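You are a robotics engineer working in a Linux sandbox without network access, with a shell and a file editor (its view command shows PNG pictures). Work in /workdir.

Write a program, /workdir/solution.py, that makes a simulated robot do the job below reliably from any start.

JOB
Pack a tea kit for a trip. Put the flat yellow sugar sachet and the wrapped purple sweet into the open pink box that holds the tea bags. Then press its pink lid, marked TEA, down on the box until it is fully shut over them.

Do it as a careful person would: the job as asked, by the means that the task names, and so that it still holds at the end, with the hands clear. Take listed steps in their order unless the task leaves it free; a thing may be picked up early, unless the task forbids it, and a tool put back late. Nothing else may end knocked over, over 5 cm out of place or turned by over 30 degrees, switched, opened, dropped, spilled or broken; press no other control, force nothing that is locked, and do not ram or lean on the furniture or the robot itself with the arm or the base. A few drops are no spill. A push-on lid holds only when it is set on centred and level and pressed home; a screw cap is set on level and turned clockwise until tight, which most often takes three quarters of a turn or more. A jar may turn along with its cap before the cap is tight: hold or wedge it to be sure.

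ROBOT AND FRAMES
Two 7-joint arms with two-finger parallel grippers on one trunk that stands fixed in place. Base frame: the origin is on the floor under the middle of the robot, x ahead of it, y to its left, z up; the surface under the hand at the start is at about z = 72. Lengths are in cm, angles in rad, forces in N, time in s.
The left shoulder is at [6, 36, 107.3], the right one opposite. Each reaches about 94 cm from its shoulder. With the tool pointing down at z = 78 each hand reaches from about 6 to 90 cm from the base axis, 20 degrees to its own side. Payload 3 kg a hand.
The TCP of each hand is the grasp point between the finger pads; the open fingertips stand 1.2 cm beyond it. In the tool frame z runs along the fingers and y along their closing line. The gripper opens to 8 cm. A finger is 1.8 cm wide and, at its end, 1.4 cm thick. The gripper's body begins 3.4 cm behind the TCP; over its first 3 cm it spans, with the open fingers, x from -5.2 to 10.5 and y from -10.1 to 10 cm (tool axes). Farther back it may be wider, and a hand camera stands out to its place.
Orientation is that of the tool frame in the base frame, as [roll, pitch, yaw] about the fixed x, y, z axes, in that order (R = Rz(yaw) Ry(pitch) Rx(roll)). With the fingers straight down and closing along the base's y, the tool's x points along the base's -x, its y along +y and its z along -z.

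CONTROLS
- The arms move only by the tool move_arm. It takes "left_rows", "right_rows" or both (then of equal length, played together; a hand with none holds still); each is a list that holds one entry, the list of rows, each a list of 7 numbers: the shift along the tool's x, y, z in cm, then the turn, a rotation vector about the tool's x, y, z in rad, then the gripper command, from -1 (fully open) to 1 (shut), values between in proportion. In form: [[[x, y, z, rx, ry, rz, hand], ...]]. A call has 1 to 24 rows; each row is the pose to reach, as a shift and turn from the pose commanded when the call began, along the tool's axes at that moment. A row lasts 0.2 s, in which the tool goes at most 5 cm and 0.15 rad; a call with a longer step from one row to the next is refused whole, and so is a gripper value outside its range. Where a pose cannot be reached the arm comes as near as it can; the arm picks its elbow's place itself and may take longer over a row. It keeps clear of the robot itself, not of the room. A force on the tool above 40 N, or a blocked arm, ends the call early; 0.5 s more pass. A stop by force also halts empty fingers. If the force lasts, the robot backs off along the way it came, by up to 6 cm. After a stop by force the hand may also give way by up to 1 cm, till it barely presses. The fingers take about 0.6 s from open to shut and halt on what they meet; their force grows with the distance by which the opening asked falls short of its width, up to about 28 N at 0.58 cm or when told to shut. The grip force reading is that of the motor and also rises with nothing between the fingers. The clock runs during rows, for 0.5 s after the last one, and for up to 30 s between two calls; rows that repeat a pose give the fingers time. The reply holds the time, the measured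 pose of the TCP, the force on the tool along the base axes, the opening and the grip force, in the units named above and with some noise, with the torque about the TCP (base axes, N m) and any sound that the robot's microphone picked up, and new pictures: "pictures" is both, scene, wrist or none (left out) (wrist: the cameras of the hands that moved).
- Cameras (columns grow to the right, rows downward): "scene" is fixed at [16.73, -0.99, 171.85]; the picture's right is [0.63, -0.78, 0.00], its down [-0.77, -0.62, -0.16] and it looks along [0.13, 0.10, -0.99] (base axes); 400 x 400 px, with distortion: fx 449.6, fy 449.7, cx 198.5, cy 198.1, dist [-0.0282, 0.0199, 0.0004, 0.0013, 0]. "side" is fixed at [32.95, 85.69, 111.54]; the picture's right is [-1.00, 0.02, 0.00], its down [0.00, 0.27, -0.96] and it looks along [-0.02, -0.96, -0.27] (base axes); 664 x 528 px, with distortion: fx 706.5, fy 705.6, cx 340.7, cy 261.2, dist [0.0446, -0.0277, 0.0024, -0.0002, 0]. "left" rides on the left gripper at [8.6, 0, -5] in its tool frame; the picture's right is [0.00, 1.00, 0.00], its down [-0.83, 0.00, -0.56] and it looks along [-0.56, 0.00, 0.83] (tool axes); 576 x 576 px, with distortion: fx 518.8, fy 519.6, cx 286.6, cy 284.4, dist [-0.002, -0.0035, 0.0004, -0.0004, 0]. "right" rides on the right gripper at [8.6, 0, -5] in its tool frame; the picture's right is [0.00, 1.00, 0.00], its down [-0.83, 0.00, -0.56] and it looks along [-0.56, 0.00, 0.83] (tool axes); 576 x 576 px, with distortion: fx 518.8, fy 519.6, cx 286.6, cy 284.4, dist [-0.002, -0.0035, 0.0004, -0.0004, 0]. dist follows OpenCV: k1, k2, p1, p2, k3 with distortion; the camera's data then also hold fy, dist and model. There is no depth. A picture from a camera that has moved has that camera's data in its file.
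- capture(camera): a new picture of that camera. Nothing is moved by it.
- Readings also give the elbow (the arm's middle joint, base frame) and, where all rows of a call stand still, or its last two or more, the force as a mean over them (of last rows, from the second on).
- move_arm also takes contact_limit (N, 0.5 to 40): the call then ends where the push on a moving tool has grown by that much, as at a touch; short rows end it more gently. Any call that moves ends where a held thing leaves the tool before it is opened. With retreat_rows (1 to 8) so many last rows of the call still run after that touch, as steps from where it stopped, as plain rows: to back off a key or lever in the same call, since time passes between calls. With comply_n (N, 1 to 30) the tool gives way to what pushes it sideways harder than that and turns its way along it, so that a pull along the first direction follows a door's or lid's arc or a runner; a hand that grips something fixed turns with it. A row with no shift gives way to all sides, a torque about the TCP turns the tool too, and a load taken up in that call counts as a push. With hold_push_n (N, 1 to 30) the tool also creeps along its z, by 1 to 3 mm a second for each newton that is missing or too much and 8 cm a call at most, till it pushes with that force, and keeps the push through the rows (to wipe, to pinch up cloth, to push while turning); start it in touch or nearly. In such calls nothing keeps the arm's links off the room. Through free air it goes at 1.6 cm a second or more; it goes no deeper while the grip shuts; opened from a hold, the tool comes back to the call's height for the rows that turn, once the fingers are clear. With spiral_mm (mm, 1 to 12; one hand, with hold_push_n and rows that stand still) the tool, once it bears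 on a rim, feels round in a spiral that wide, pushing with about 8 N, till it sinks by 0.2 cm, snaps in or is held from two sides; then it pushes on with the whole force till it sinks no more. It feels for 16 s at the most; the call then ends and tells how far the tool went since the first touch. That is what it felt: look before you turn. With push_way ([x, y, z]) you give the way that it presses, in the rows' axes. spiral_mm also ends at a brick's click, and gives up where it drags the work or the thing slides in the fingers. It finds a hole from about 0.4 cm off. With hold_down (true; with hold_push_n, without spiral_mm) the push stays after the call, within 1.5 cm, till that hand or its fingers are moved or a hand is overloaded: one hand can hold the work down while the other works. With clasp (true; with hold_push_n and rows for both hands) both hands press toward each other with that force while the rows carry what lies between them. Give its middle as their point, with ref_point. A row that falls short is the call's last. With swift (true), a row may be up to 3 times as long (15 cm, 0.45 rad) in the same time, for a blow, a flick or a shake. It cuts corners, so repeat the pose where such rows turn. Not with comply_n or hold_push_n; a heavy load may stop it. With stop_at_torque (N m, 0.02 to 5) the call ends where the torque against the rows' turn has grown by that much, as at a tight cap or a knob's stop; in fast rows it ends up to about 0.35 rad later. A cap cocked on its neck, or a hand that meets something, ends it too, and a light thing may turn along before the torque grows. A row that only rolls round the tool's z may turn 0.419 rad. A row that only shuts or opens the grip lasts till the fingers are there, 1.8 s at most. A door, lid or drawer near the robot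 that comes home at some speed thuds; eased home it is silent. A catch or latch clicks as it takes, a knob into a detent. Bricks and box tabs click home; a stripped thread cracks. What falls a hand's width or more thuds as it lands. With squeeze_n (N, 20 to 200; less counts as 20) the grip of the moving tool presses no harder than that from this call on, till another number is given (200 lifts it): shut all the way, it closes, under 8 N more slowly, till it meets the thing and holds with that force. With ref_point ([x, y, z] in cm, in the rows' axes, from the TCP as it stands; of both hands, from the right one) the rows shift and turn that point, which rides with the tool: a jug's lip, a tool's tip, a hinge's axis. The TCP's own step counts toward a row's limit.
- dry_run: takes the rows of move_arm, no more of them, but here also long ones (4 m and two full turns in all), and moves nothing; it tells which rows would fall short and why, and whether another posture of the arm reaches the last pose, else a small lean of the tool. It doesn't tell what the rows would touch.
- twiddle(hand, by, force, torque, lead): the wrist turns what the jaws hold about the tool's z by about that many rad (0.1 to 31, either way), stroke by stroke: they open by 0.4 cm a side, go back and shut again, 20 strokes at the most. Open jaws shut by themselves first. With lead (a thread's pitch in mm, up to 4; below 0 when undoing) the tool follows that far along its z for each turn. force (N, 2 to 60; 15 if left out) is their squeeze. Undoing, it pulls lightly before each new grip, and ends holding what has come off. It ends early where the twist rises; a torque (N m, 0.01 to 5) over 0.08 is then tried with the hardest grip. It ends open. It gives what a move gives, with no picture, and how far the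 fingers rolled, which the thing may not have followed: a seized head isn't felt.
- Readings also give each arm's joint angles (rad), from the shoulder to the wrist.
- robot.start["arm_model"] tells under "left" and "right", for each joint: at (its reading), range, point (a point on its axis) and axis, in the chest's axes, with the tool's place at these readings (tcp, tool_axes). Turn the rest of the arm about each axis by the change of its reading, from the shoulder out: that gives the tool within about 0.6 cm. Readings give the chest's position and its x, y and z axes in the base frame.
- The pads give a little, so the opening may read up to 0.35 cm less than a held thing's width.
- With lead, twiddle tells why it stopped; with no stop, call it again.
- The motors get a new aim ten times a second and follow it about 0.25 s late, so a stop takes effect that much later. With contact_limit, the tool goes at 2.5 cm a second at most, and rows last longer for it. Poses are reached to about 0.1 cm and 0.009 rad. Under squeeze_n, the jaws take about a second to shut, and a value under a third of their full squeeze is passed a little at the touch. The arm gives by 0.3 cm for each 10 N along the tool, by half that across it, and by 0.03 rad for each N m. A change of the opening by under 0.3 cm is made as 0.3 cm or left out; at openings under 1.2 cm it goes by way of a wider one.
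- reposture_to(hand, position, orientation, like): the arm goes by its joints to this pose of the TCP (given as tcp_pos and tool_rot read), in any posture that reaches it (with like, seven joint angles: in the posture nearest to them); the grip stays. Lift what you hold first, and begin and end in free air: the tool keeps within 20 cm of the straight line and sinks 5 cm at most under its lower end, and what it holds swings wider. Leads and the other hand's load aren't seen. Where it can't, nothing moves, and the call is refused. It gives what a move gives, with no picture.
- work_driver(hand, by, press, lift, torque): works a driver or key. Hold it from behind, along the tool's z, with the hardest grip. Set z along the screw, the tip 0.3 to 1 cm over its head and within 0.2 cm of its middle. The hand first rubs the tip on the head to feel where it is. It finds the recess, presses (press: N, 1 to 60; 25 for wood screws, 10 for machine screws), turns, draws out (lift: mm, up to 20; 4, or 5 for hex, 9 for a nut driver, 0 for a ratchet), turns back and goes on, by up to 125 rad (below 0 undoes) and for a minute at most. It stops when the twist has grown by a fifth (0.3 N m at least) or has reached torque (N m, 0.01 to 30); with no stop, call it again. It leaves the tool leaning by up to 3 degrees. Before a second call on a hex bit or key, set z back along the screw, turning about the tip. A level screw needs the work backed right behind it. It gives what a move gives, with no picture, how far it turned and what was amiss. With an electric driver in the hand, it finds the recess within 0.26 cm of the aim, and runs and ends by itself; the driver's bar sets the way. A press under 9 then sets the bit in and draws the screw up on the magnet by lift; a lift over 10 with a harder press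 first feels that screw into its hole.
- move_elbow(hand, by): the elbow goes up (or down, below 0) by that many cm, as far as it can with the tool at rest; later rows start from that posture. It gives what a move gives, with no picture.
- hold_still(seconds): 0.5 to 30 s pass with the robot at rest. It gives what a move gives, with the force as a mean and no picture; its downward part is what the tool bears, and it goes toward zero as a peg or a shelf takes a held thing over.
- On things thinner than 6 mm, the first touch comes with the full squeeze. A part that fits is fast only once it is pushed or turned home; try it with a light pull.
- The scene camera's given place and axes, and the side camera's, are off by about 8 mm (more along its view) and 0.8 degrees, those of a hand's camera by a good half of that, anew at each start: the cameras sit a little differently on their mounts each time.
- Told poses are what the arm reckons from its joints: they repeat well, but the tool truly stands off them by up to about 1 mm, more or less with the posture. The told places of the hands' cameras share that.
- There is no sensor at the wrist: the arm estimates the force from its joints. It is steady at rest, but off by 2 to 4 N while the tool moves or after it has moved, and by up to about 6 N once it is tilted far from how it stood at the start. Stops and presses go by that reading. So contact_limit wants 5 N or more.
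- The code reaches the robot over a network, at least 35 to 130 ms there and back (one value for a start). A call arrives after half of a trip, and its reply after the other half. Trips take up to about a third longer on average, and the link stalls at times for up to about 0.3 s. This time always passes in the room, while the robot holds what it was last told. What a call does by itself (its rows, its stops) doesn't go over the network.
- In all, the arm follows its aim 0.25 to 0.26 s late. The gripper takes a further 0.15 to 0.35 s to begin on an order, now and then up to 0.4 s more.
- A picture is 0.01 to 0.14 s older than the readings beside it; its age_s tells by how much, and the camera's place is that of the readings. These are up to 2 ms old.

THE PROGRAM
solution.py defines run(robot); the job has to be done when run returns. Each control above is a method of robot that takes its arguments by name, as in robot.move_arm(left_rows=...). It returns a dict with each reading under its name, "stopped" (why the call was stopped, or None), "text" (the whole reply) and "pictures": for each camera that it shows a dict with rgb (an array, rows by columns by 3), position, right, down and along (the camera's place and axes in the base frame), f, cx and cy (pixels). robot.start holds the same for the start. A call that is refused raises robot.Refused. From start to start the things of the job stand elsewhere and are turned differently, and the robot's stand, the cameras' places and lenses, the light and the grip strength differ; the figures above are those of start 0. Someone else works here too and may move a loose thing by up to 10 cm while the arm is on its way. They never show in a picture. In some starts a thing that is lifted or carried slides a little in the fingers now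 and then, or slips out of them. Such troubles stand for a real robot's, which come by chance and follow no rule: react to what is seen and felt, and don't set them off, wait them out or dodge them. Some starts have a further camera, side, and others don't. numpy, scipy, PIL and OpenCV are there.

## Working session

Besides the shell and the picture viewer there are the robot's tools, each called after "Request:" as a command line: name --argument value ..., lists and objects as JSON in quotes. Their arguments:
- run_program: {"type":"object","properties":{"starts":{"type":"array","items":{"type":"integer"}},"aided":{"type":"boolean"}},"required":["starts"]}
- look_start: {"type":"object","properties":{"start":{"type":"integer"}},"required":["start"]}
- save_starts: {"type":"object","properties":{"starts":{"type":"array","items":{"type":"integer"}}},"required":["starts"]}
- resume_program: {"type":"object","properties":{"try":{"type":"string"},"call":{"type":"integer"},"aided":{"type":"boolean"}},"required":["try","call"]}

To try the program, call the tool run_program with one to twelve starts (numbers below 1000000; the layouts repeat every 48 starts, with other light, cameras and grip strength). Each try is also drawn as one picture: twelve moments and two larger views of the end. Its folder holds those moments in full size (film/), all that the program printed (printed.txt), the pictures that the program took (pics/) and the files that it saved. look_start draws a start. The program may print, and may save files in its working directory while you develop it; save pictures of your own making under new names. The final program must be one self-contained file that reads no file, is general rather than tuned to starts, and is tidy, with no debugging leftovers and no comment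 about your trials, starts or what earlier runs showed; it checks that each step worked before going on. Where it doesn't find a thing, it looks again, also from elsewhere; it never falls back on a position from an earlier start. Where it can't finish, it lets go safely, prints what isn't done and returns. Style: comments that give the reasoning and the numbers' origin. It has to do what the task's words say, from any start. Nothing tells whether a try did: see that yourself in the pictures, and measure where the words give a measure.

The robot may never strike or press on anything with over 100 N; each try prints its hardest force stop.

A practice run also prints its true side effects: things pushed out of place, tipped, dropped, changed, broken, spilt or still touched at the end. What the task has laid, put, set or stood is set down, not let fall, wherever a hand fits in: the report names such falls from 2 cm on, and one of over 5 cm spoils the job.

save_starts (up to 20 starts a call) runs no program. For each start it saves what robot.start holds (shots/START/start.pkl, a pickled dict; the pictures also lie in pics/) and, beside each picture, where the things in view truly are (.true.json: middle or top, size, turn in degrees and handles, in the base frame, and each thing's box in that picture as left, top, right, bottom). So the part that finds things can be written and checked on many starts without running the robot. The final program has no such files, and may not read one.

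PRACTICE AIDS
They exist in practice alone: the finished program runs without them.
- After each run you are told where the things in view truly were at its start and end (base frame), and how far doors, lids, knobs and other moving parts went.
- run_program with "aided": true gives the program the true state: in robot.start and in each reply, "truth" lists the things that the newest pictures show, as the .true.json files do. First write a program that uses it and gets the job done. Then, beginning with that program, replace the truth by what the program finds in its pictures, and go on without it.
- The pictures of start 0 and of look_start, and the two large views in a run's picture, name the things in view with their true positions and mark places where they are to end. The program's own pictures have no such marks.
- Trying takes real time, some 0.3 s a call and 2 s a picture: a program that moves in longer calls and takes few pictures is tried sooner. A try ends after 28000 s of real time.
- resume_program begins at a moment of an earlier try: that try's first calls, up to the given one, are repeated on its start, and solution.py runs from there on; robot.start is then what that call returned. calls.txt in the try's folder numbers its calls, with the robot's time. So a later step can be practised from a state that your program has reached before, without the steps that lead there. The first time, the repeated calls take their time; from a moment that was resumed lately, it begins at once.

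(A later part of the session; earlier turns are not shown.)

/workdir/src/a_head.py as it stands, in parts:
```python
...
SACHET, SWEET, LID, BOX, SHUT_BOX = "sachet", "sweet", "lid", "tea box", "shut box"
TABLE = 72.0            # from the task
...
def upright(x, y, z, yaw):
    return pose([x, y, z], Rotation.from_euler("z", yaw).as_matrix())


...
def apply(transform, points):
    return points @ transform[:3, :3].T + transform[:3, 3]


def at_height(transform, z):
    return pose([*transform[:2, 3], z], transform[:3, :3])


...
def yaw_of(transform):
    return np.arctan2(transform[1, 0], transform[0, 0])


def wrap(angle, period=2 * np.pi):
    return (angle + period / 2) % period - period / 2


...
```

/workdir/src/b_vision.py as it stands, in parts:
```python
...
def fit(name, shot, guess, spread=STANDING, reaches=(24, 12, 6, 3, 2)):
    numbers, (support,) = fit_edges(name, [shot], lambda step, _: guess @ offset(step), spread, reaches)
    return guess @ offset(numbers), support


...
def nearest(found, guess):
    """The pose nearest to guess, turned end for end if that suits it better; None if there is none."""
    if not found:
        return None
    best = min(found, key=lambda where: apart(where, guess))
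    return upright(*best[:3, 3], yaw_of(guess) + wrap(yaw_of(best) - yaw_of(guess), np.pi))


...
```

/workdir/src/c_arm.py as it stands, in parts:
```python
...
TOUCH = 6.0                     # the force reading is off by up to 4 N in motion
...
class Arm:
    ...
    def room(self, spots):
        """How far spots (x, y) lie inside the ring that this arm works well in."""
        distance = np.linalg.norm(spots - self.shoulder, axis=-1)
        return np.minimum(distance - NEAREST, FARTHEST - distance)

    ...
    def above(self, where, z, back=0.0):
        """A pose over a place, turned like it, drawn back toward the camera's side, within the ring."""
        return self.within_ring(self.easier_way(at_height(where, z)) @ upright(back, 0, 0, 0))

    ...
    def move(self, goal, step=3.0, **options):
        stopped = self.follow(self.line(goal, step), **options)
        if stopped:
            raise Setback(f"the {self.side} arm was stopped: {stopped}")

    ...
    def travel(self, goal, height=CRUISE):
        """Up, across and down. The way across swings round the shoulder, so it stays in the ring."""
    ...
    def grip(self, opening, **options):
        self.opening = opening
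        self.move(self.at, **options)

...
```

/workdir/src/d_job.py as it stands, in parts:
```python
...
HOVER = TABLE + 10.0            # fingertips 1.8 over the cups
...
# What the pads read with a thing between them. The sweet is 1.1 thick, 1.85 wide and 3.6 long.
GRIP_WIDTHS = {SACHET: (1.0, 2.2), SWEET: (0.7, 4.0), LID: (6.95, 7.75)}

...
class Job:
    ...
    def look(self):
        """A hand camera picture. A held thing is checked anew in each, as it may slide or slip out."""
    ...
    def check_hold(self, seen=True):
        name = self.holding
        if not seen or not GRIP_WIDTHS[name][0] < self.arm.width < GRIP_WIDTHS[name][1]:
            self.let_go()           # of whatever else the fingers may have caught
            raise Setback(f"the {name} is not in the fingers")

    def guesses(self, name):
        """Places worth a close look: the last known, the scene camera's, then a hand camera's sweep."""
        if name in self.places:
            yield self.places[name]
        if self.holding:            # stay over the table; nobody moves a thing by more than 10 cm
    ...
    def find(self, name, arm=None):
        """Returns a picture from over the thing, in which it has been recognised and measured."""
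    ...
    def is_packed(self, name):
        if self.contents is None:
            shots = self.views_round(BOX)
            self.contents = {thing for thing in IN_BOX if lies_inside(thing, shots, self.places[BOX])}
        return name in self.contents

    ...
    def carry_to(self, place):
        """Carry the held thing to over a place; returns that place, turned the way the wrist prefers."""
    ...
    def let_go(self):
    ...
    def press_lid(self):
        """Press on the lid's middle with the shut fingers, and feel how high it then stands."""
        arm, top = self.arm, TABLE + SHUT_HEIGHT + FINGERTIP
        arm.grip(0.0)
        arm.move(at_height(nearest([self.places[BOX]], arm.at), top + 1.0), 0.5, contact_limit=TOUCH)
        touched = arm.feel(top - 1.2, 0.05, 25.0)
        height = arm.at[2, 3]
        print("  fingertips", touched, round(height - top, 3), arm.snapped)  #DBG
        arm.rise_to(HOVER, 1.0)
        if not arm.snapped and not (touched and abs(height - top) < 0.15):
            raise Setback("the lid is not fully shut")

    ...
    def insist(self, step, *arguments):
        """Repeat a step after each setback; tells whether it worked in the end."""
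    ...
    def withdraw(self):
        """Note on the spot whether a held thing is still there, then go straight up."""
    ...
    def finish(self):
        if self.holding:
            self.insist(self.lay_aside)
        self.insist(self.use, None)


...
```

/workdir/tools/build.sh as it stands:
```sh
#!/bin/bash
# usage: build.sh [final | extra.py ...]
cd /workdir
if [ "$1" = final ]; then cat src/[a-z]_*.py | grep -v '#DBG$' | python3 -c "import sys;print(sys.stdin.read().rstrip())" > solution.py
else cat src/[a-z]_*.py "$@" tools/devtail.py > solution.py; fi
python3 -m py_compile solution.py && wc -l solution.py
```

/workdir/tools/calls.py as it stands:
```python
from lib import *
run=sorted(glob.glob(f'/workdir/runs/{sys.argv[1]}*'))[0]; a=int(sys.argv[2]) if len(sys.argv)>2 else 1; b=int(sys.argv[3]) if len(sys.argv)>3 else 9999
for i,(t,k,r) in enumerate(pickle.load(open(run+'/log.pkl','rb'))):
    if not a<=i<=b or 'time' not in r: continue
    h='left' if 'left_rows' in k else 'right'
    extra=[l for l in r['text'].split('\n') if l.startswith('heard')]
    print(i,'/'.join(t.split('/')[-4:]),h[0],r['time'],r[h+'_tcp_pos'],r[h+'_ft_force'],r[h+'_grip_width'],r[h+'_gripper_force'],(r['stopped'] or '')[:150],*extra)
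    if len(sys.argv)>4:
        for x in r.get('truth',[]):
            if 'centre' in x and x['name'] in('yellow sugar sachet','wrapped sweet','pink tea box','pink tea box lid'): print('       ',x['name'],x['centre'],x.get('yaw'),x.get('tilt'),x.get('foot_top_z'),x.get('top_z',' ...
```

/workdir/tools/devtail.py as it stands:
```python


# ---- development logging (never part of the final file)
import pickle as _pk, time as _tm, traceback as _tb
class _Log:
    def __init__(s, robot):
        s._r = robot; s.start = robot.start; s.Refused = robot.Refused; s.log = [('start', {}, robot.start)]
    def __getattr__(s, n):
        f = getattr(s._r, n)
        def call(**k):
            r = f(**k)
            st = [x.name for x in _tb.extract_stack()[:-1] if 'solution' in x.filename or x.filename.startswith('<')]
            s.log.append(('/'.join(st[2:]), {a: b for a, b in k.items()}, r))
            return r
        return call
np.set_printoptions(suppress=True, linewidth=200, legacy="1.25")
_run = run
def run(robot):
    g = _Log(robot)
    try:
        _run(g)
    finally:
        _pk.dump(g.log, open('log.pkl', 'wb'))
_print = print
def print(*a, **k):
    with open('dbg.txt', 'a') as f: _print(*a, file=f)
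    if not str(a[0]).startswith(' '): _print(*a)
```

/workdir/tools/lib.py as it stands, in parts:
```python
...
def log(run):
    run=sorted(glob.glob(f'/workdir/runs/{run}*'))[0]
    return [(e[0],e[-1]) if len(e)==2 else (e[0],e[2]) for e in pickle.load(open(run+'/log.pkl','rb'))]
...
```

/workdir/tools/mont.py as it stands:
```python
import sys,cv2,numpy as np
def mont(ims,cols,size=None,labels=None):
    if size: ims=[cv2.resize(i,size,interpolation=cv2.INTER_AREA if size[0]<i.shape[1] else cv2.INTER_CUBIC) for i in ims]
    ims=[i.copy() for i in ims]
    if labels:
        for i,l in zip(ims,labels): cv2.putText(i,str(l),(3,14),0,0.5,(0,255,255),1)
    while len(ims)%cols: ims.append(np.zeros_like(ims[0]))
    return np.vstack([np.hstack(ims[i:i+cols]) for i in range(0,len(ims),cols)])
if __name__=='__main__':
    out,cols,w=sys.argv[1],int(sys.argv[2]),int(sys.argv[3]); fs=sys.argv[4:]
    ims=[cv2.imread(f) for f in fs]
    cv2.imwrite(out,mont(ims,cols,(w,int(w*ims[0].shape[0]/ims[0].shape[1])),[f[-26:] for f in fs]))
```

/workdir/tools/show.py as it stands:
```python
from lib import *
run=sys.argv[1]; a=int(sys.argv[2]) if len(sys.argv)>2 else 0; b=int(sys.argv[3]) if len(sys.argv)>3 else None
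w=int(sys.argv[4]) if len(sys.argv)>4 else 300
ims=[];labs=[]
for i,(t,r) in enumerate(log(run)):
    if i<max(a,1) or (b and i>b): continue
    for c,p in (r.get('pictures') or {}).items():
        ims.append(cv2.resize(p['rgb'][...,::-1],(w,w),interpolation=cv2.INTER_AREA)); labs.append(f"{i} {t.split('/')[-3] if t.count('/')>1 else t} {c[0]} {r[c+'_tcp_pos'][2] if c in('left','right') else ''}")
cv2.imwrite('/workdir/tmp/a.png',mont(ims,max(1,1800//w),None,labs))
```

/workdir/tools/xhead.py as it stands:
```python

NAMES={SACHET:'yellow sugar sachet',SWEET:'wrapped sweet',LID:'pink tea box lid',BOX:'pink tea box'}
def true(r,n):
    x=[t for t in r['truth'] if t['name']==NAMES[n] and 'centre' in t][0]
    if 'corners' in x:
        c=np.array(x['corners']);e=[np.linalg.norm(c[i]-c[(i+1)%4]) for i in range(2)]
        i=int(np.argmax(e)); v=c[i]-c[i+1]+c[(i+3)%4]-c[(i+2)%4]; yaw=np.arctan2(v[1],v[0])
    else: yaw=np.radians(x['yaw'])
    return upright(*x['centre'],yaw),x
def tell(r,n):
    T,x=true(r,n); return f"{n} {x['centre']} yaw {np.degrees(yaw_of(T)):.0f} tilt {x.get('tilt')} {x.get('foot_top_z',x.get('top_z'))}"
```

View /workdir/runs/017_start1/film.png

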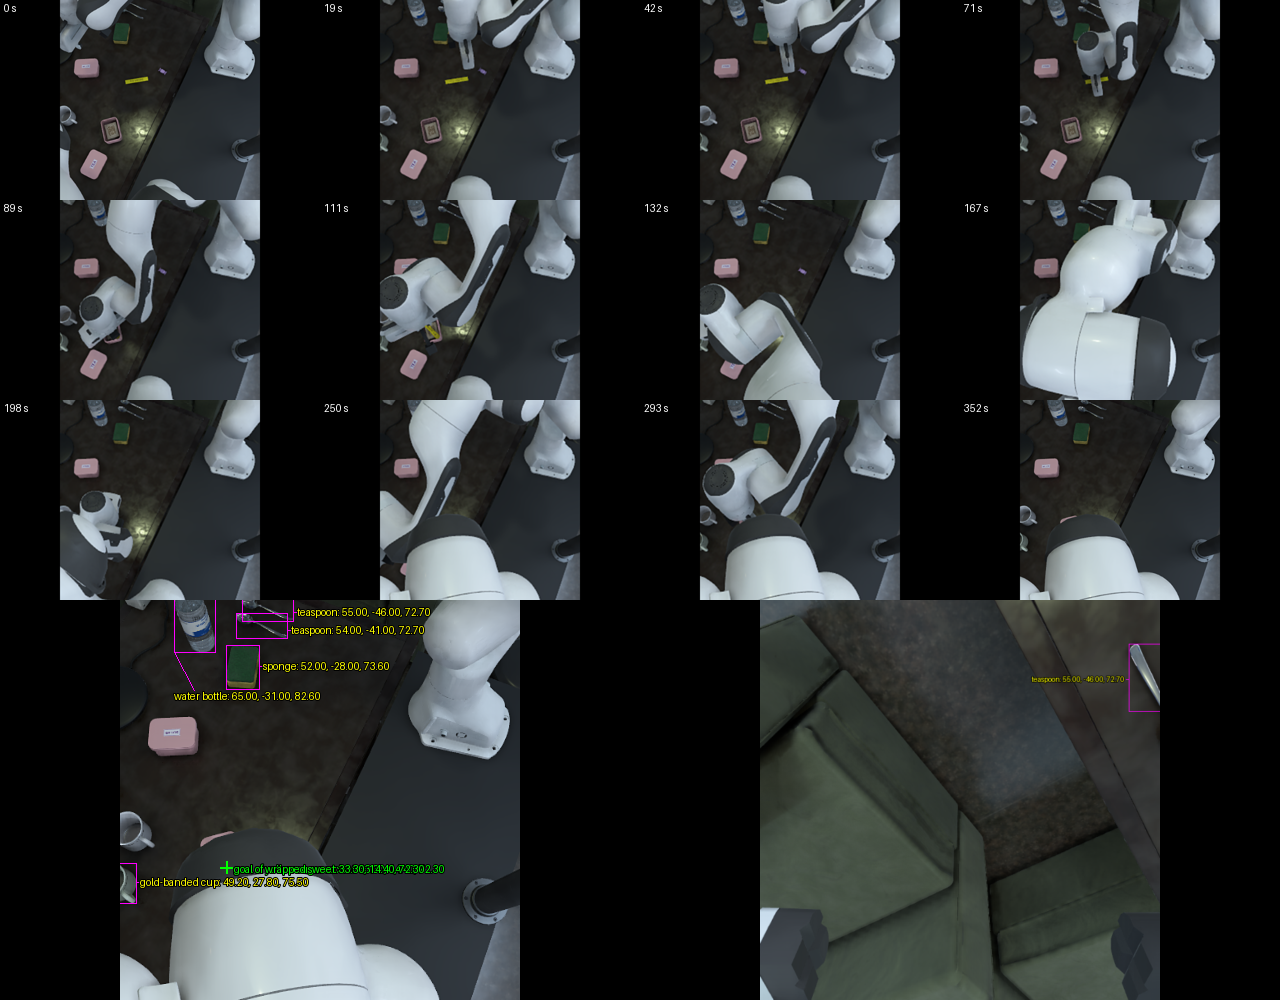

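```bash
cd /workdir && cat runs/017_start1/dbg.txt; echo; grep -v '^   box\|again\|look' runs/017_start20/dbg.txt
```

```text
  look tea box right [34.01 13.82] (array([33.41, 14.11, 72.  ]), 130.3)
  look sachet right [ 35.4 -10.8] (array([34.62, -9.7 , 72.  ]), 34.7)
  look tea box right [33.41 14.11] (array([33.46, 14.1 , 72.  ]), 130.4)
  calib right [ 0.289 -0.438  0.006 -0.212  0.095  0.152 -0.003 -0.007 -0.011] [1.   0.89 1.   1.  ]
  mount right [8.43646, 0.28191, 5.01759, 1.88929, -1.87428, -0.59056]
  look sachet right [34.62 -9.7 ] (array([35.01, -9.96, 72.  ]), 35.1)
  survey sachet (array([35.01, -9.99, 72.  ]), 35.2) 0
  grasp [0.   3.14] 0.38
  again sachet [ 0.057 -0.    -0.003]
  again sachet [-0.028  0.001  0.   ]
  grip 1.32 1.4 [35.04 -9.95 73.43]
   held sachet 5.1 [-0.92  0.97] 1.01
   held sachet 5.05 [-0.6   1.28] 1.01
   box [ 0.017  0.012 -0.016  0.     0.     0.   ] 0.89
   held sachet 5.08 [-0.6   1.26] 1.017
   box [ 0.006 -0.015 -0.003  0.    -0.     0.   ] 0.76
  down [33.48 14.67 76.32] [-1.1  0.9  1.6]
   held sachet 3.85 [-0.7   1.13] 1.039
   box [0.009 0.014 0.017 0.    0.    0.   ] 0.93
  look tea box right [33.58 14.62] (array([33.61, 14.58, 72.  ]), 130.8)
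   inside sachet [12.61 13.64 13.58 13.5 ] [0. 0. 0. 0.]
   inside sweet [0. 0. 0. 0.] [0. 0. 0. 0.]
  look sweet left [ 26.9 -19.5] (array([ 26.06, -18.37,  72.  ]), -8.9)
  look tea box left [33.61 14.58] (array([33.97, 13.65, 72.  ]), 130.8)
  calib left [ 0.988 -0.291  0.     0.233 -0.559 -1.36  -0.008  0.002  0.002] [0.9  1.   1.   0.99]
  mount left [9.77645, -0.08322, 5.68084, 1.87325, -1.87654, -0.58219]
  look sweet left [ 26.06 -18.37] (array([ 26.48, -18.71,  72.  ]), -8.4)
  survey sweet (array([ 26.42, -18.71,  72.  ]), -8.8) 0
  grasp [0. 0.] 0.37
  again sweet [ 0.055  0.014 -0.001]
  again sweet [ 0.039 -0.001 -0.   ]
  grip 1.54 18.5 [ 26.47 -18.83  73.43]
   box [-0.005 -0.002  0.001  0.    -0.    -0.002] 0.89
   box [ 0.004 -0.022  0.032  0.    -0.001  0.001] 0.82
  down [33.87 12.93 76.79] [ 0.7 -1.3 -0.1]
   box [ 0.    -0.011  0.024 -0.    -0.     0.001] 0.89
  look tea box left [33.58 14.61] (array([33.53, 14.55, 72.  ]), 130.9)
   inside sachet [12.68 12.54 13.44 12.42] [0. 0. 0. 0.]
   inside sweet [3.78 4.25 3.2  4.4 ] [0. 0. 0. 0.]
  look lid right [34.38 28.25] (array([33.97, 29.08, 72.  ]), 90.0)
  survey lid (array([33.97, 29.08, 72.  ]), 90.0) 4
  grasp [0.   3.14] 0.39
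  again lid [-0.017 -0.016  0.001]
  again lid [ 0.004  0.02  -0.001]
  grip 7.37 18.6 [33.98 29.05 73.39]
   held lid [-0.023  0.006 -1.366 -0.003 -0.002  0.002] 0.95 7.37
   held lid [-0.034  0.013 -2.065 -0.006  0.006  0.001] 0.82 7.3
   box [-0.001 -0.093  0.016  0.    -0.    -0.   ] 1.0
Setback: the right arm was stopped: stopped in row 3 (right hand): the held thing left the tool; the commanded pose is now the measured one.
   held lid [-0.121  0.005 -3.156 -0.01   0.012  0.003] 0.54 4.47
  look lid right [33.62 14.59] (array([33.17, 15.07, 75.  ]), -49.3)
   on box [33.59 14.6  76.2 ] [-0.02   0.004 -0.099  0.001 -0.003 -0.001] [0.95 0.75 0.75 0.82]
  survey lid (array([33.58, 14.62, 76.1 ]), -49.4) 0
  grasp [0. 0.] 0.39
  grip 7.37 18.9 [33.6  14.65 77.02]
   held lid [-0.007  0.013 -0.958 -0.003 -0.002  0.002] 0.53 7.37
   held lid [-0.012  0.011 -1.316 -0.004  0.002  0.001] 0.81 7.35
   box [-0.007  0.004  0.015  0.    -0.    -0.002] 0.98
   held lid [-0.01   0.013 -1.316 -0.005  0.002 -0.   ] 0.58 7.35
   box [0.002 0.002 0.008 0.    0.    0.002] 0.95
   held lid [-0.01   0.013 -1.316 -0.005  0.002 -0.   ] 0.58 7.35
   box [ 0.021  0.     0.018  0.     0.    -0.002] 0.96
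  aim [-0.079 -0.03  -0.004 -0.004  0.001 -0.005]
   held lid [-0.01   0.013 -1.317 -0.005  0.002  0.   ] 0.58 7.35
   box [-0.002 -0.017  0.011  0.     0.     0.   ] 0.97
  aim [ 0.001  0.028  0.037  0.001  0.005 -0.001]
   held lid [-0.011  0.014 -1.316 -0.005  0.002  0.   ] 0.58 7.35
   box [-0.023  0.028  0.02  -0.     0.    -0.001] 1.0
  seat True [33.54 14.65 76.08] 0.005 [ 0.063  0.007 -0.001]
  press [33.61 14.72 75.94] True
Done: the sachet and the sweet are in the tea box and its lid is shut.

  calib right [ 0.541  0.103  0.01   0.135  0.083  0.789 -0.002 -0.001 -0.011] [1.   1.   0.92 1.  ]
  mount right [8.04809, -0.16396, 4.51454, 1.8913, -1.87165, -0.58425]
  survey sachet (array([35.02, -4.98, 72.2 ]), 35.1) 0
  grasp [0.   3.14] 0.38
  grip 1.14 1.5 [35.   -4.92 73.32]
   held sachet 5.07 [-0.86  1.02] 1.012
Setback: the sachet is not in the fingers.
   inside sachet [13.04 14.58 12.78 12.74] [0. 0. 0. 0.]
   inside sweet [0. 0. 0. 0.] [0. 0. 0. 0.]
  survey sweet (array([43.6 , -5.88, 72.  ]), -57.2) 0
  grasp [0. 0.] 0.39
  grip 1.52 17.8 [43.61 -5.88 73.72]
  down [23.52 19.67 77.15] [ 0.  -1.5 -0.6]
   inside sachet [12.12 13.26 12.84 13.06] [0. 0. 0. 0.]
   inside sweet [4.52 5.4  3.35 3.43] [0. 0. 0. 0.]
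  survey lid (array([34.04, 34.11, 72.  ]), 89.9) 4
  grasp [0.   3.14] 0.39
  grip 7.37 17.0 [34.   34.04 73.46]
   held lid [-0.012 -0.021 -1.42   0.003  0.001  0.003] 0.96 7.37
   held lid [-0.01  -0.022 -1.423  0.005 -0.     0.003] 0.77 7.37
   held lid [-0.009 -0.021 -1.421  0.003  0.003  0.002] 0.58 7.37
   held lid [-0.009 -0.021 -1.421  0.003  0.003  0.002] 0.57 7.37
  aim [-0.007 -0.012  0.031 -0.002 -0.005 -0.   ]
   held lid [-0.01  -0.02  -1.42   0.003  0.003  0.001] 0.56 7.37
  seat True [23.76 21.35 76.07] 0.004 [ 0.073 -0.011  0.   ]
  press [23.81 21.52 75.82] True
Done: the sachet and the sweet are in the tea box and its lid is shut.
```

```bash
cd /workdir/tools && cat > post.py <<'EOF'
from lib import *
for d in sorted(glob.glob(f'/workdir/runs/{sys.argv[1]}*')):
    L=log(d[14:]); R=[r for t,r in L if 'left_elbow' in r]
    for h in ('left','right'):
        E=np.array([r[h+'_elbow'] for r in R]); J=np.array([r[h+'_joint angles'] for r in R])
        print(d[14:],h,'elbow min',E.min(0).round(0),'max',E.max(0).round(0),'end',E[-1].round(0),'J end',J[-1].round(2),'J range',J.min(0).round(1),J.max(0).round(1))
print([ (j['range']) for j in L[0][1]['arm_model']['left']['joints']] if 'joints' in L[0][1]['arm_model']['left'] else L[0][1]['arm_model']['left'])
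EOF
python3 post.py 017; python3 calls.py 017_start20 26 40 t
```

```text
017_start1 left elbow min [-16.  17. 123.] max [ 27.  38. 140.] end [  9.  28. 139.] J end [-1.3  -0.41  0.68  2.55  0.32  0.95 -0.25] J range [-1.3 -1.1 -0.3  1.9 -1.   0.2 -3.5] [0.8 0.9 1.2 3.  1.1 1.3 1.1]
017_start1 right elbow min [ -2. -41. 118.] max [ 24.  -8. 140.] end [  3. -37. 140.] J end [-0.37 -0.33 -0.23  2.56 -0.09  0.91  0.07] J range [-0.4 -0.5 -0.6  1.3 -0.5  0.  -3.1] [1.3 1.  0.7 2.9 0.3 1.2 1.8]
017_start15 left elbow min [ -0.   8. 116.] max [ 31.  60. 140.] end [  1.  41. 139.] J end [ 0.02 -0.38 -0.6   2.54 -0.27  0.94  0.21] J range [-0.3 -1.  -1.6  1.2 -1.1  0.1 -3.2] [2.  1.1 0.6 2.9 0.9 1.2 1.7]
017_start15 right elbow min [  1. -40. 139.] max [ 12. -32. 139.] end [  1. -40. 139.] J end [-0.06 -0.37 -0.53  2.55 -0.23  0.93  0.18] J range [-0.1 -0.4 -0.5  2.2 -0.2  0.9  0.2] [ 0.6 -0.   0.1  2.6  0.   1.   0.6]
017_start20 left elbow min [  3.  35. 140.] max [  5.  36. 140.] end [  4.  36. 140.] J end [-0.48 -0.32 -0.11  2.55 -0.05  0.91  0.04] J range [-0.5 -0.4 -0.1  2.6 -0.   0.8 -0.3] [-0.3 -0.3  0.   2.6  0.   0.9  0. ]
017_start20 right elbow min [  1. -39. 111.] max [ 31.  -9. 140.] end [  6. -32. 140.] J end [-0.95 -0.34  0.34  2.55  0.14  0.92 -0.11] J range [-0.9 -0.4 -0.4  1.  -1.   0.1 -3.1] [1.2 1.2 1.3 2.8 0.2 1.4 1.6]
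017_start8 left elbow min [  3.  36. 140.] max [  6.  37. 140.] end [  3.  37. 140.] J end [-0.35 -0.33 -0.24  2.56 -0.1   0.91  0.08] J range [-0.4 -0.3 -0.2  2.4 -0.1  0.9 -0.1] [-0.1 -0.2 -0.   2.6 -0.   1.   0.1]
017_start8 right elbow min [ -2. -40. 124.] max [ 29. -13. 140.] end [  1. -40. 139.] J end [-0.08 -0.37 -0.51  2.55 -0.22  0.92  0.17] J range [-0.2 -0.5 -0.5  1.7 -0.5  0.  -3.3] [1.3 0.8 0.8 2.9 0.3 1.  1.8]
{'at': [-0.05533, -0.24853, -0.00942, 2.41746, -0.00349, 0.97058, -0.0569], 'range': [[-2.86234, 2.86234], [-1.72788, 1.72788], [-2.86234, 2.86234], [0.10472, 3.03687], [-2.86234, 2.86234], [-0.57596, 3.12414], [-3.64774, 2.07694]], 'point': [[6.0, 36.0, 0.0], [6.0, 36.0, 0.0], [-1.76, 35.57, 30.63], [6.22, 36.09, 32.66], [42.53, 38.4, 17.85], [42.53, 38.4, 17.85], [51.33, 38.96, 7.17]], 'axis': [[0.0, 0.0, -1.0], [-0.0552, 0.9985, 0.0], [0.2456, 0.0136, -0.9693], [-0.0644, 0.9979, -0.0023], [-0.8248, -0.0519, 0.5631], [-0.0625, 0.998, 0.0006], [-0.0021, -0.0007, 1.0]], 'slides': [False, False, False, False, False, False, False], 'tcp': [51.35, 38.96, -2.83], 'tool_axes': [[-1.0, -0.0057, -0.0021], [-0.0057, 1.0, 0.0007], [0.0021, 0.0007, -1.0]]}
26 survey/views_round/travel/follow r 52.1 [36.71, -7.4, 95.03] [0.3, -2.3, 1.3] 8.01 0.1 
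        yellow sugar sachet [35.0, -5.0, 72.3] None None None 72.7
        wrapped sweet [43.6, -5.9, 72.5] -57.0 0 [72.0, 73.1] 
        pink tea box [23.8, 21.3, 74.3] -69.0 0 [72.0, 76.6] 
        pink tea box lid [34.0, 34.0, 72.5] -90.0 0 [72.0, 73.1] 
27 views_round/look/move/follow r 52.8 [36.7, -7.41, 95.02] [0.3, -2.2, 1.2] 8.01 0.0 
        yellow sugar sachet [35.0, -5.0, 72.3] None None None 72.7
        wrapped sweet [43.6, -5.9, 72.5] -57.0 0 [72.0, 73.1] 
        pink tea box [23.8, 21.3, 74.3] -69.0 0 [72.0, 76.6] 
        pink tea box lid [34.0, 34.0, 72.5] -90.0 0 [72.0, 73.1] 
28 survey/views_round/travel/follow r 56.2 [37.55, -3.41, 94.94] [0.6, -2.3, -0.4] 8.01 0.0 
        yellow sugar sachet [35.0, -5.0, 72.3] None None None 72.7
        wrapped sweet [43.6, -5.9, 72.5] -57.0 0 [72.0, 73.1] 
        pink tea box [23.8, 21.3, 74.3] -69.0 0 [72.0, 76.6] 
        pink tea box lid [34.0, 34.0, 72.5] -90.0 0 [72.0, 73.1] 
29 views_round/look/move/follow r 56.9 [37.54, -3.43, 94.93] [0.5, -2.4, -0.3] 8.01 0.0 
        yellow sugar sachet [35.0, -5.0, 72.3] None None None 72.7
        wrapped sweet [43.6, -5.9, 72.5] -57.0 0 [72.0, 73.1] 
        pink tea box [23.8, 21.3, 74.3] -69.0 0 [72.0, 76.6] 
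        pink tea box lid [34.0, 34.0, 72.5] -90.0 0 [72.0, 73.1] 
30 fetch/pick/travel/follow r 62.5 [35.26, -4.78, 83.03] [0.5, -2.0, -0.1] 2.84 0.0 
        yellow sugar sachet [35.0, -5.0, 72.3] None None None 72.7
        wrapped sweet [43.6, -5.9, 72.5] -57.0 0 [72.0, 73.1] 
        pink tea box [23.8, 21.3, 74.3] -69.0 0 [72.0, 76.6] 
        pink tea box lid [34.0, 34.0, 72.5] -90.0 0 [72.0, 73.1] 
31 fetch/pick/travel/follow r 63.4 [35.05, -4.99, 81.98] [-0.3, -0.5, 0.0] 2.84 0.0 
        yellow sugar sachet [35.0, -5.0, 72.3] None None None 72.7
        wrapped sweet [43.6, -5.9, 72.5] -57.0 0 [72.0, 73.1] 
        pink tea box [23.8, 21.3, 74.3] -69.0 0 [72.0, 76.6] 
        pink tea box lid [34.0, 34.0, 72.5] -90.0 0 [72.0, 73.1] 
32 look/look/move/follow r 64.2 [35.04, -4.99, 81.98] [-0.3, -0.6, -0.3] 2.84 0.1 
        yellow sugar sachet [35.0, -5.0, 72.3] None None None 72.7
        wrapped sweet [43.6, -5.9, 72.5] -57.0 0 [72.0, 73.1] 
        pink tea box [23.8, 21.3, 74.3] -69.0 0 [72.0, 76.6] 
        pink tea box lid [34.0, 34.0, 72.5] -90.0 0 [72.0, 73.1] 
33 fetch/pick/move/follow r 66.2 [35.04, -4.99, 78.29] [0.4, -1.5, -0.2] 2.84 0.0 
        yellow sugar sachet [35.0, -5.0, 72.3] None None None 72.7
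        wrapped sweet [43.6, -5.9, 72.5] -57.0 0 [72.0, 73.1] 
        pink tea box [23.8, 21.3, 74.3] -69.0 0 [72.0, 76.6] 
        pink tea box lid [34.0, 34.0, 72.5] -90.0 0 [72.0, 73.1] 
34 look/look/move/follow r 67.0 [35.04, -5.01, 78.3] [0.7, -1.5, -0.2] 2.84 0.1 
        yellow sugar sachet [35.0, -5.0, 72.3] None None None 72.7
        wrapped sweet [43.6, -5.9, 72.5] -57.0 0 [72.0, 73.1] 
        pink tea box [23.8, 21.3, 74.3] -69.0 0 [72.0, 76.6] 
        pink tea box lid [34.0, 34.0, 72.5] -90.0 0 [72.0, 73.1] 
35 fetch/pick/move/follow r 69.4 [35.04, -4.84, 75.06] [0.4, -0.5, -0.2] 2.84 0.1 
        yellow sugar sachet [35.0, -5.0, 72.3] None None None 72.7
        wrapped sweet [43.6, -5.9, 72.5] -57.0 0 [72.0, 73.1] 
        pink tea box [23.8, 21.3, 74.3] -69.0 0 [72.0, 76.6] 
        pink tea box lid [34.0, 34.0, 72.5] -90.0 0 [72.0, 73.1] 
36 fetch/pick/feel/follow r 71.7 [35.01, -4.93, 73.32] [0.7, -2.1, -1.6] 2.84 0.1 
        yellow sugar sachet [35.0, -5.0, 72.3] None None None 72.7
        wrapped sweet [43.6, -5.9, 72.5] -57.0 0 [72.0, 73.1] 
        pink tea box [23.8, 21.3, 74.3] -69.0 0 [72.0, 76.6] 
        pink tea box lid [34.0, 34.0, 72.5] -90.0 0 [72.0, 73.1] 
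37 pick/grip/move/follow r 73.1 [35.0, -4.92, 73.32] [0.4, -1.9, -0.5] 1.14 1.5 
        yellow sugar sachet [35.0, -5.0, 72.4] None None None 72.9
        wrapped sweet [43.6, -5.9, 72.5] -57.0 0 [72.0, 73.1] 
        pink tea box [23.8, 21.3, 74.3] -69.0 0 [72.0, 76.6] 
        pink tea box lid [34.0, 34.0, 72.5] -90.0 0 [72.0, 73.1] 
38 pick/rise_to/move/follow r 74.0 [35.0, -4.92, 74.31] [0.9, -0.6, -0.5] 1.12 1.3 
        yellow sugar sachet [35.0, -5.0, 73.4] None None None 74.0
        wrapped sweet [43.6, -5.9, 72.5] -57.0 0 [72.0, 73.1] 
        pink tea box [23.8, 21.3, 74.3] -69.0 0 [72.0, 76.6] 
        pink tea box lid [34.0, 34.0, 72.5] -90.0 0 [72.0, 73.1] 
39 look/look/move/follow r 74.8 [34.99, -4.93, 74.29] [0.9, -0.5, -0.7] 1.12 1.1 
        yellow sugar sachet [35.0, -5.0, 73.3] None None None 73.9
        wrapped sweet [43.6, -5.9, 72.5] -57.0 0 [72.0, 73.1] 
        pink tea box [23.8, 21.3, 74.3] -69.0 0 [72.0, 76.6] 
        pink tea box lid [34.0, 34.0, 72.5] -90.0 0 [72.0, 73.1] 
40 travel/rise_to/move/follow r 76.0 [34.97, -4.94, 81.33] [0.6, -2.4, -0.6] 1.12 0.9 
        yellow sugar sachet [34.9, -5.0, 80.4] None None None 81.0
        wrapped sweet [43.6, -5.9, 72.5] -57.0 0 [72.0, 73.1] 
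        pink tea box [23.8, 21.3, 74.3] -69.0 0 [72.0, 76.6] 
        pink tea box lid [34.0, 34.0, 72.5] -90.0 0 [72.0, 73.1] 
```

```bash
cd /workdir/tools && python3 calls.py 017_start20 41 47 t | grep -v 'sweet\|lid'; python3 show.py 017_start20 39 46 400; cat > endst.py <<'EOF'
from lib import *
for d in sorted(glob.glob(f'/workdir/runs/{sys.argv[1]}*')):
    L=log(d[14:]); last={}
    for t,r in L:
        for x in r.get('truth',[]):
            if 'centre' in x: last[x['name']]=x
    b=last['pink tea box']; B=upright(*b['centre'][:2],72,np.radians(b['yaw']))
    print(d[14:],*[f"{n.split()[-1]} {apply(np.linalg.inv(B),np.array(last[n]['centre'])).round(1)} t{last[n].get('tilt')} top {last[n].get('foot_top_z',[0,last[n].get('top_z')])[1]}" for n in ('yellow sugar sachet','wrapped sweet','pink tea box lid')],sep=' | ')
EOF
python3 endst.py 017
```

```text
41 line_up/carry_to/travel/follow r 79.7 [23.82, 21.44, 81.3] [0.1, -1.0, 0.2] 1.12 1.1 
        yellow sugar sachet [23.9, 21.4, 80.3] None None None 80.9
        pink tea box [23.8, 21.3, 74.3] -69.0 0 [72.0, 76.6] 
42 look/look/move/follow r 80.9 [23.84, 21.46, 81.34] [-0.3, -0.9, 0.4] 1.43 0.1 
        yellow sugar sachet [23.9, 21.3, 75.2] None None None 75.9
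        pink tea box [23.8, 21.3, 74.3] -69.0 0 [72.0, 76.6] 
43 let_go/grip/move/follow r 82.1 [23.84, 21.46, 81.33] [-0.2, -0.8, 0.4] 2.11 0.0 
        yellow sugar sachet [23.9, 21.3, 75.2] None None None 75.9
        pink tea box [23.8, 21.3, 74.3] -69.0 0 [72.0, 76.6] 
44 let_go/rise_to/move/follow r 83.3 [23.93, 21.39, 83.34] [-0.8, -1.1, 1.3] 2.11 0.1 
        yellow sugar sachet [23.9, 21.3, 75.2] None None None 75.9
        pink tea box [23.8, 21.3, 74.3] -69.0 0 [72.0, 76.6] 
45 travel/rise_to/move/follow r 84.0 [23.83, 21.39, 85.93] [0.8, -2.7, -0.9] 2.11 0.1 
        yellow sugar sachet [23.9, 21.3, 75.2] None None None 75.9
        pink tea box [23.8, 21.3, 74.3] -69.0 0 [72.0, 76.6] 
46 views_round/find/travel/follow r 85.6 [25.74, 16.66, 94.97] [-0.2, -1.3, -0.4] 2.11 0.1 
        yellow sugar sachet [23.9, 21.3, 75.2] None None None 75.9
        pink tea box [23.8, 21.3, 74.3] -69.0 0 [72.0, 76.6] 
47 look/look/move/follow r 86.3 [25.69, 16.64, 95.01] [-0.2, -1.4, 0.1] 2.11 0.0 
        yellow sugar sachet [23.9, 21.3, 75.2] None None None 75.9
        pink tea box [23.8, 21.3, 74.3] -69.0 0 [72.0, 76.6] 
017_start1 | sachet [ 0.1 -0.1  3.1] tNone top 75.6 | sweet [ 2.1 -1.1  3.2] t28 top 76.6 | lid [0.  0.  4.5] t0 top 77.0
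017_start15 | sachet [ 0.1 -0.1  3.1] tNone top 75.6 | sweet [ 1.5 -1.2  3.4] t30 top 76.8 | lid [-0.   0.   4.5] t0 top 77.0
017_start20 | sachet [-0.  -0.1  3.2] tNone top 75.8 | sweet [ 2.1 -1.   3. ] t15 top 75.9 | lid [-0.  -0.   4.5] t0 top 77.0
017_start8 | sachet [-0.1  0.1  3.1] tNone top 75.6 | sweet [-1.6  1.2  3.4] t31 top 76.8 | lid [0.  0.  4.5] t0 top 77.0
```

View /workdir/tmp/a.png

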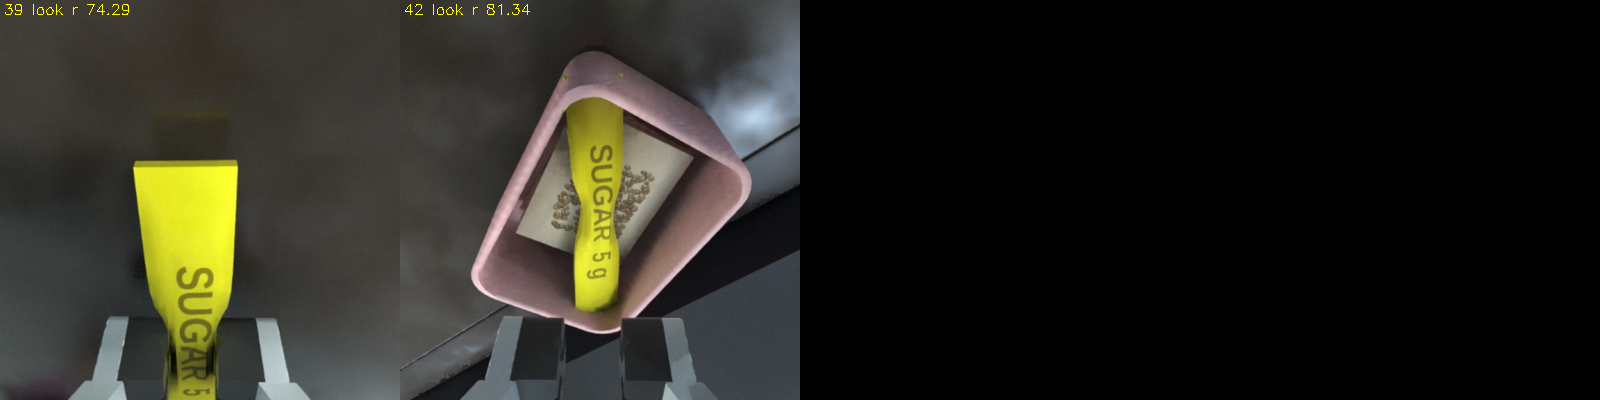

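```bash
cd /workdir/tools && python3 - <<'EOF'
from lib import *
for d in sorted(glob.glob('/workdir/runs/0*')):
    try: L=pickle.load(open(d+'/log.pkl','rb'))
    except: continue
    out=[]
    prev={}
    for e in L[1:]:
        if len(e)<3: continue
        t,k,r=e
        for h in('left','right'):
            if h+'_rows' in k:
                g=round((1-k[h+'_rows'][0][-1][6])*4,2); w=r[h+'_grip_width']
                if 0.5<g<1.6:
                    if prev.get(h)!=g: out.append(f'| {g}:')
                    out.append(f'{w}')
                elif prev.get(h)==g and 1.6<=g<7.9 and abs(w-prev[h+'w'])>0.1: out.append(f'(chg at {g}: {prev[h+"w"]}->{w})')
                prev[h]=g; prev[h+'w']=w
    print(d[14:],*out)
EOF
python3 - <<'EOF'
import pickle
L=pickle.load(open('/workdir/runs/017_start20/log.pkl','rb'))
for i in (37,41,42): print(L[i][2]['text'][:900],'\n')
EOF
```

```text
003_start1
004_start11
005_start11
006_start11
007_start11
008_start4
009_start4 | 1.3: 1.2 1.2 1.2 1.2 1.2 1.2 1.2 1.2 1.2 1.2
010_start0 | 1.3: 1.15 1.15 1.15 1.15 1.15 1.11 1.11 1.11 1.11 1.11
010_start1 | 1.3: 1.28 1.25 1.25 1.25 1.25 1.25 1.25 1.25 1.25 1.25
010_start2 | 1.3: 1.33 1.29 1.29 1.29 1.29 1.29 1.29 1.29 1.29 1.29
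010_start3 | 1.3: 1.18 1.18 1.18 1.18 1.18 1.18 1.18 1.18 1.18 1.18
010_start5 | 1.3: 1.22 1.22 1.22 1.22 1.22 1.22 1.22 1.22 1.22 1.22
010_start6 | 1.3: 1.17 1.17 1.17 1.17 1.17 1.17 1.17 1.17 1.17 1.17
010_start7 | 1.3: 1.3 1.3 1.3 1.3 1.3 1.3 1.3 1.3 1.3 1.3
010_start8 | 1.3: 1.22 1.22 1.22 1.22 1.2 1.2 1.2 1.2 1.2 1.2
011_start4 | 1.3: 1.2 1.2 1.2 1.2 1.2 | 1.3: 1.14 1.14 1.14 1.14 1.14
012_start1 | 1.3: 1.32 1.32 1.32 1.32 1.32 1.32 1.32 1.32 1.32 1.32 1.32
012_start10 | 1.3: 1.29 1.29 1.29 1.29 1.29 1.29 1.29 1.29 1.29 1.29 1.29 1.29
012_start15 | 1.3: 1.24 1.22 1.22 1.22 1.22 1.22 1.22 1.22 1.22 1.22 1.22
012_start18 | 1.3: 1.12 1.12 1.12 1.12 1.12 1.12 1.12 1.12 1.12 1.12 1.12
012_start20 | 1.3: 1.14 1.12 1.12 1.12 1.12 1.12 1.12 1.12 1.12 1.12 1.12 1.12
012_start8 | 1.3: 1.22 1.22 1.22 1.22 1.2 1.2 1.2 1.2 1.2 1.2 1.2 1.2
015_start1
015_start20
015_start22
016_start20
017_start1 | 1.3: 1.32 1.32 1.32 1.32 1.32 1.32 1.32 1.32 1.32 1.32 1.32
017_start15 | 1.3: 1.24 1.22 1.22 1.22 1.22 1.22 1.22 1.22 1.22 1.22 1.22 1.22
017_start20 | 1.3: 1.14 1.12 1.12 1.12 1.12 1.43
017_start8 | 1.3: 1.22 1.22 1.22 1.2 1.2 1.2 1.2 1.2 1.2 1.2 1.2
time: 73.1
left_tcp_pos: [40.74, 59.7, 102.01]
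left_tool_rot: [3.138, 0.0, -2.543]
left_ft_force: [1.7, 0.8, 3.0]
left_mean force: [1.72, 0.84, 3.03]
left_wrist_torque: [-0.22, 0.04, -0.06]
left_grip_width: 8.01
left_gripper_force: 0.1
left_joint angles: [-0.483, -0.321, -0.112, 2.553, -0.049, 0.908, 0.038]
left_elbow: [3.59, 35.79, 139.91]
right_tcp_pos: [35.0, -4.92, 73.32]
right_tool_rot: [-3.141, 0.0, -2.534]
right_ft_force: [0.4, -1.9, -0.5]
right_mean force: [0.63, -1.95, -0.88]
right_wrist_torque: [0.02, 0.1, 0.04]
right_grip_width: 1.14
right_gripper_force: 1.5
right_joint angles: [0.766, 0.482, 0.026, 2.566, -0.126, 0.094, 0.309]
right_elbow: [21.7, -20.6, 131.49]
right joints allow a turn about the tool's z of: [2.793, -4.712]
chest position: [0.02, 0.02, 107.28]
chest axes: [[1.0, 0.0, 0.0], [0.0, 1.0, 0.0], [0.0, 0.0, 1.0]] 

time: 79.7
left_tcp_pos: [40.74, 59.69, 102.01]
left_tool_rot: [3.138, 0.0, -2.543]
left_ft_force: [0.0, 1.4, 3.0]
left_wrist_torque: [-0.34, -0.13, -0.01]
left_grip_width: 8.01
left_gripper_force: 0.1
left_joint angles: [-0.483, -0.321, -0.112, 2.553, -0.049, 0.908, 0.038]
left_elbow: [3.59, 35.79, 139.91]
right_tcp_pos: [23.82, 21.44, 81.3]
right_tool_rot: [3.138, -0.005, -0.693]
right_ft_force: [0.1, -1.0, 0.2]
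right_wrist_torque: [-0.02, 0.1, -0.02]
right_grip_width: 1.12
right_gripper_force: 1.1
right_joint angles: [0.801, 0.623, 0.469, 1.993, -0.468, 0.637, -0.869]
right_elbow: [20.29, -15.9, 128.7]
right joints allow a turn about the tool's z of: [3.491, -3.142]
chest position: [0.02, 0.01, 107.28]
chest axes: [[1.0, 0.0, 0.0], [0.0, 1.0, 0.0001], [0.0, -0.0001, 1.0]] 

time: 80.9
left_tcp_pos: [40.74, 59.7, 102.01]
left_tool_rot: [3.138, 0.0, -2.543]
left_ft_force: [0.1, 1.5, 2.8]
left_mean force: [0.08, 1.44, 2.79]
left_wrist_torque: [-0.37, -0.14, -0.05]
left_grip_width: 8.01
left_gripper_force: 0.0
left_joint angles: [-0.483, -0.321, -0.112, 2.553, -0.049, 0.908, 0.038]
left_elbow: [3.59, 35.79, 139.91]
right_tcp_pos: [23.84, 21.46, 81.34]
right_tool_rot: [3.14, -0.004, -0.697]
right_ft_force: [-0.3, -0.9, 0.4]
right_mean force: [-0.24, -0.82, 0.41]
right_wrist_torque: [-0.01, 0.06, -0.01]
right_grip_width: 1.43
right_gripper_force: 0.1
right_joint angles: [0.801, 0.621, 0.469, 1.993, -0.466, 0.635, -0.869]
right_elbow: [20.29, -15.9, 128.7]
right joints allow a turn about the tool's z of: [3.491, -3.142]
chest position: [0.02, 0.02, 107.28]
chest axes: [[1.0, 0.0, 0.0], [0.0, 1.0, 0.0], [0.0, 0.0, 1.0]] 
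```

```bash
cd /workdir && python3 - <<'EOF'
p='/workdir/src/d_job.py'; s=open(p).read()
s=s.replace("GRIP_WIDTHS = {SACHET: (1.0, 2.2),","GRIP_WIDTHS = {SACHET: (0.7, 2.2),")
s=s.replace('''        self.let_go()
        if not arm.snapped:
            self.press_lid()
''','''        self.let_go()
        arm.travel(arm.above(self.places[BOX], TABLE + 15.0))
        _, support = fit(SHUT_BOX, arm.look(), self.places[BOX])
        print("  shut", round(support, 2))  #DBG
        if not arm.snapped or support < 0.6:
            self.press_lid()
''')
s=s.replace('''        arm.grip(0.0)
        arm.move(at_height(nearest([self.places[BOX]], arm.at), top + 1.0), 0.5, contact_limit=TOUCH)
''','''        arm.grip(0.0)
        arm.travel(at_height(nearest([self.places[BOX]], arm.at), HOVER), HOVER)
        arm.move(at_height(arm.at, top + 1.0), 0.3, contact_limit=TOUCH)
''')
open(p,'w').write(s)
EOF
cat > tools/x4.py <<'EOF'

def run(robot):
    job=Job(robot); job.find(BOX); rng=np.random.default_rng(int(abs(robot.start['left_tcp_pos'][0]*100))+SEED)
    for k in range(COUNT):
        n0=len(robot.log)
        if k and NAME!=LID and job.is_packed(NAME): print('packed')
        if not job.insist(job.fetch,NAME): print('FAILED',tell(job.arm.reply,NAME)); break
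        print(k,'held after',len(robot.log)-n0,'calls; box',np.round(job.places[BOX][:2,3],1))
        a=job.arm; box=job.places[BOX]
        r=rng.uniform(*RADII); 
        while True:
            t=rng.uniform(-np.pi,np.pi); xy=box[:2,3]+r*np.array([np.cos(t),np.sin(t)])
            if np.cos(t)>-0.2 and a.room(xy)>0: break
        yaw=yaw_of(box)+(rng.normal(0,0.1+0.06*r))+(0.52 if NAME==SACHET else 0)
        try:
            job.carry_to(upright(*xy,TABLE,yaw)); w=a.opening
            a.grip(min(a.width+1,8)); a.grip(w)
        except Setback as e: print('slip',e)
        a.look(); rel=np.linalg.inv(box)@true(a.reply,NAME)[0]
        print('DROP',k,tell(a.reply,NAME),'rel',rel[:2,3].round(1),round(np.degrees(wrap(yaw_of(rel),np.pi))),'call',len(robot.log))
        job.withdraw()
    job.finish()
EOF
echo "NAME,COUNT,RADII,SEED=LID,6,(0.5,8.0),0" > tools/xp.py; tools/build.sh tools/xhead.py tools/xp.py tools/x4.py
```

```text
1176 solution.py
```

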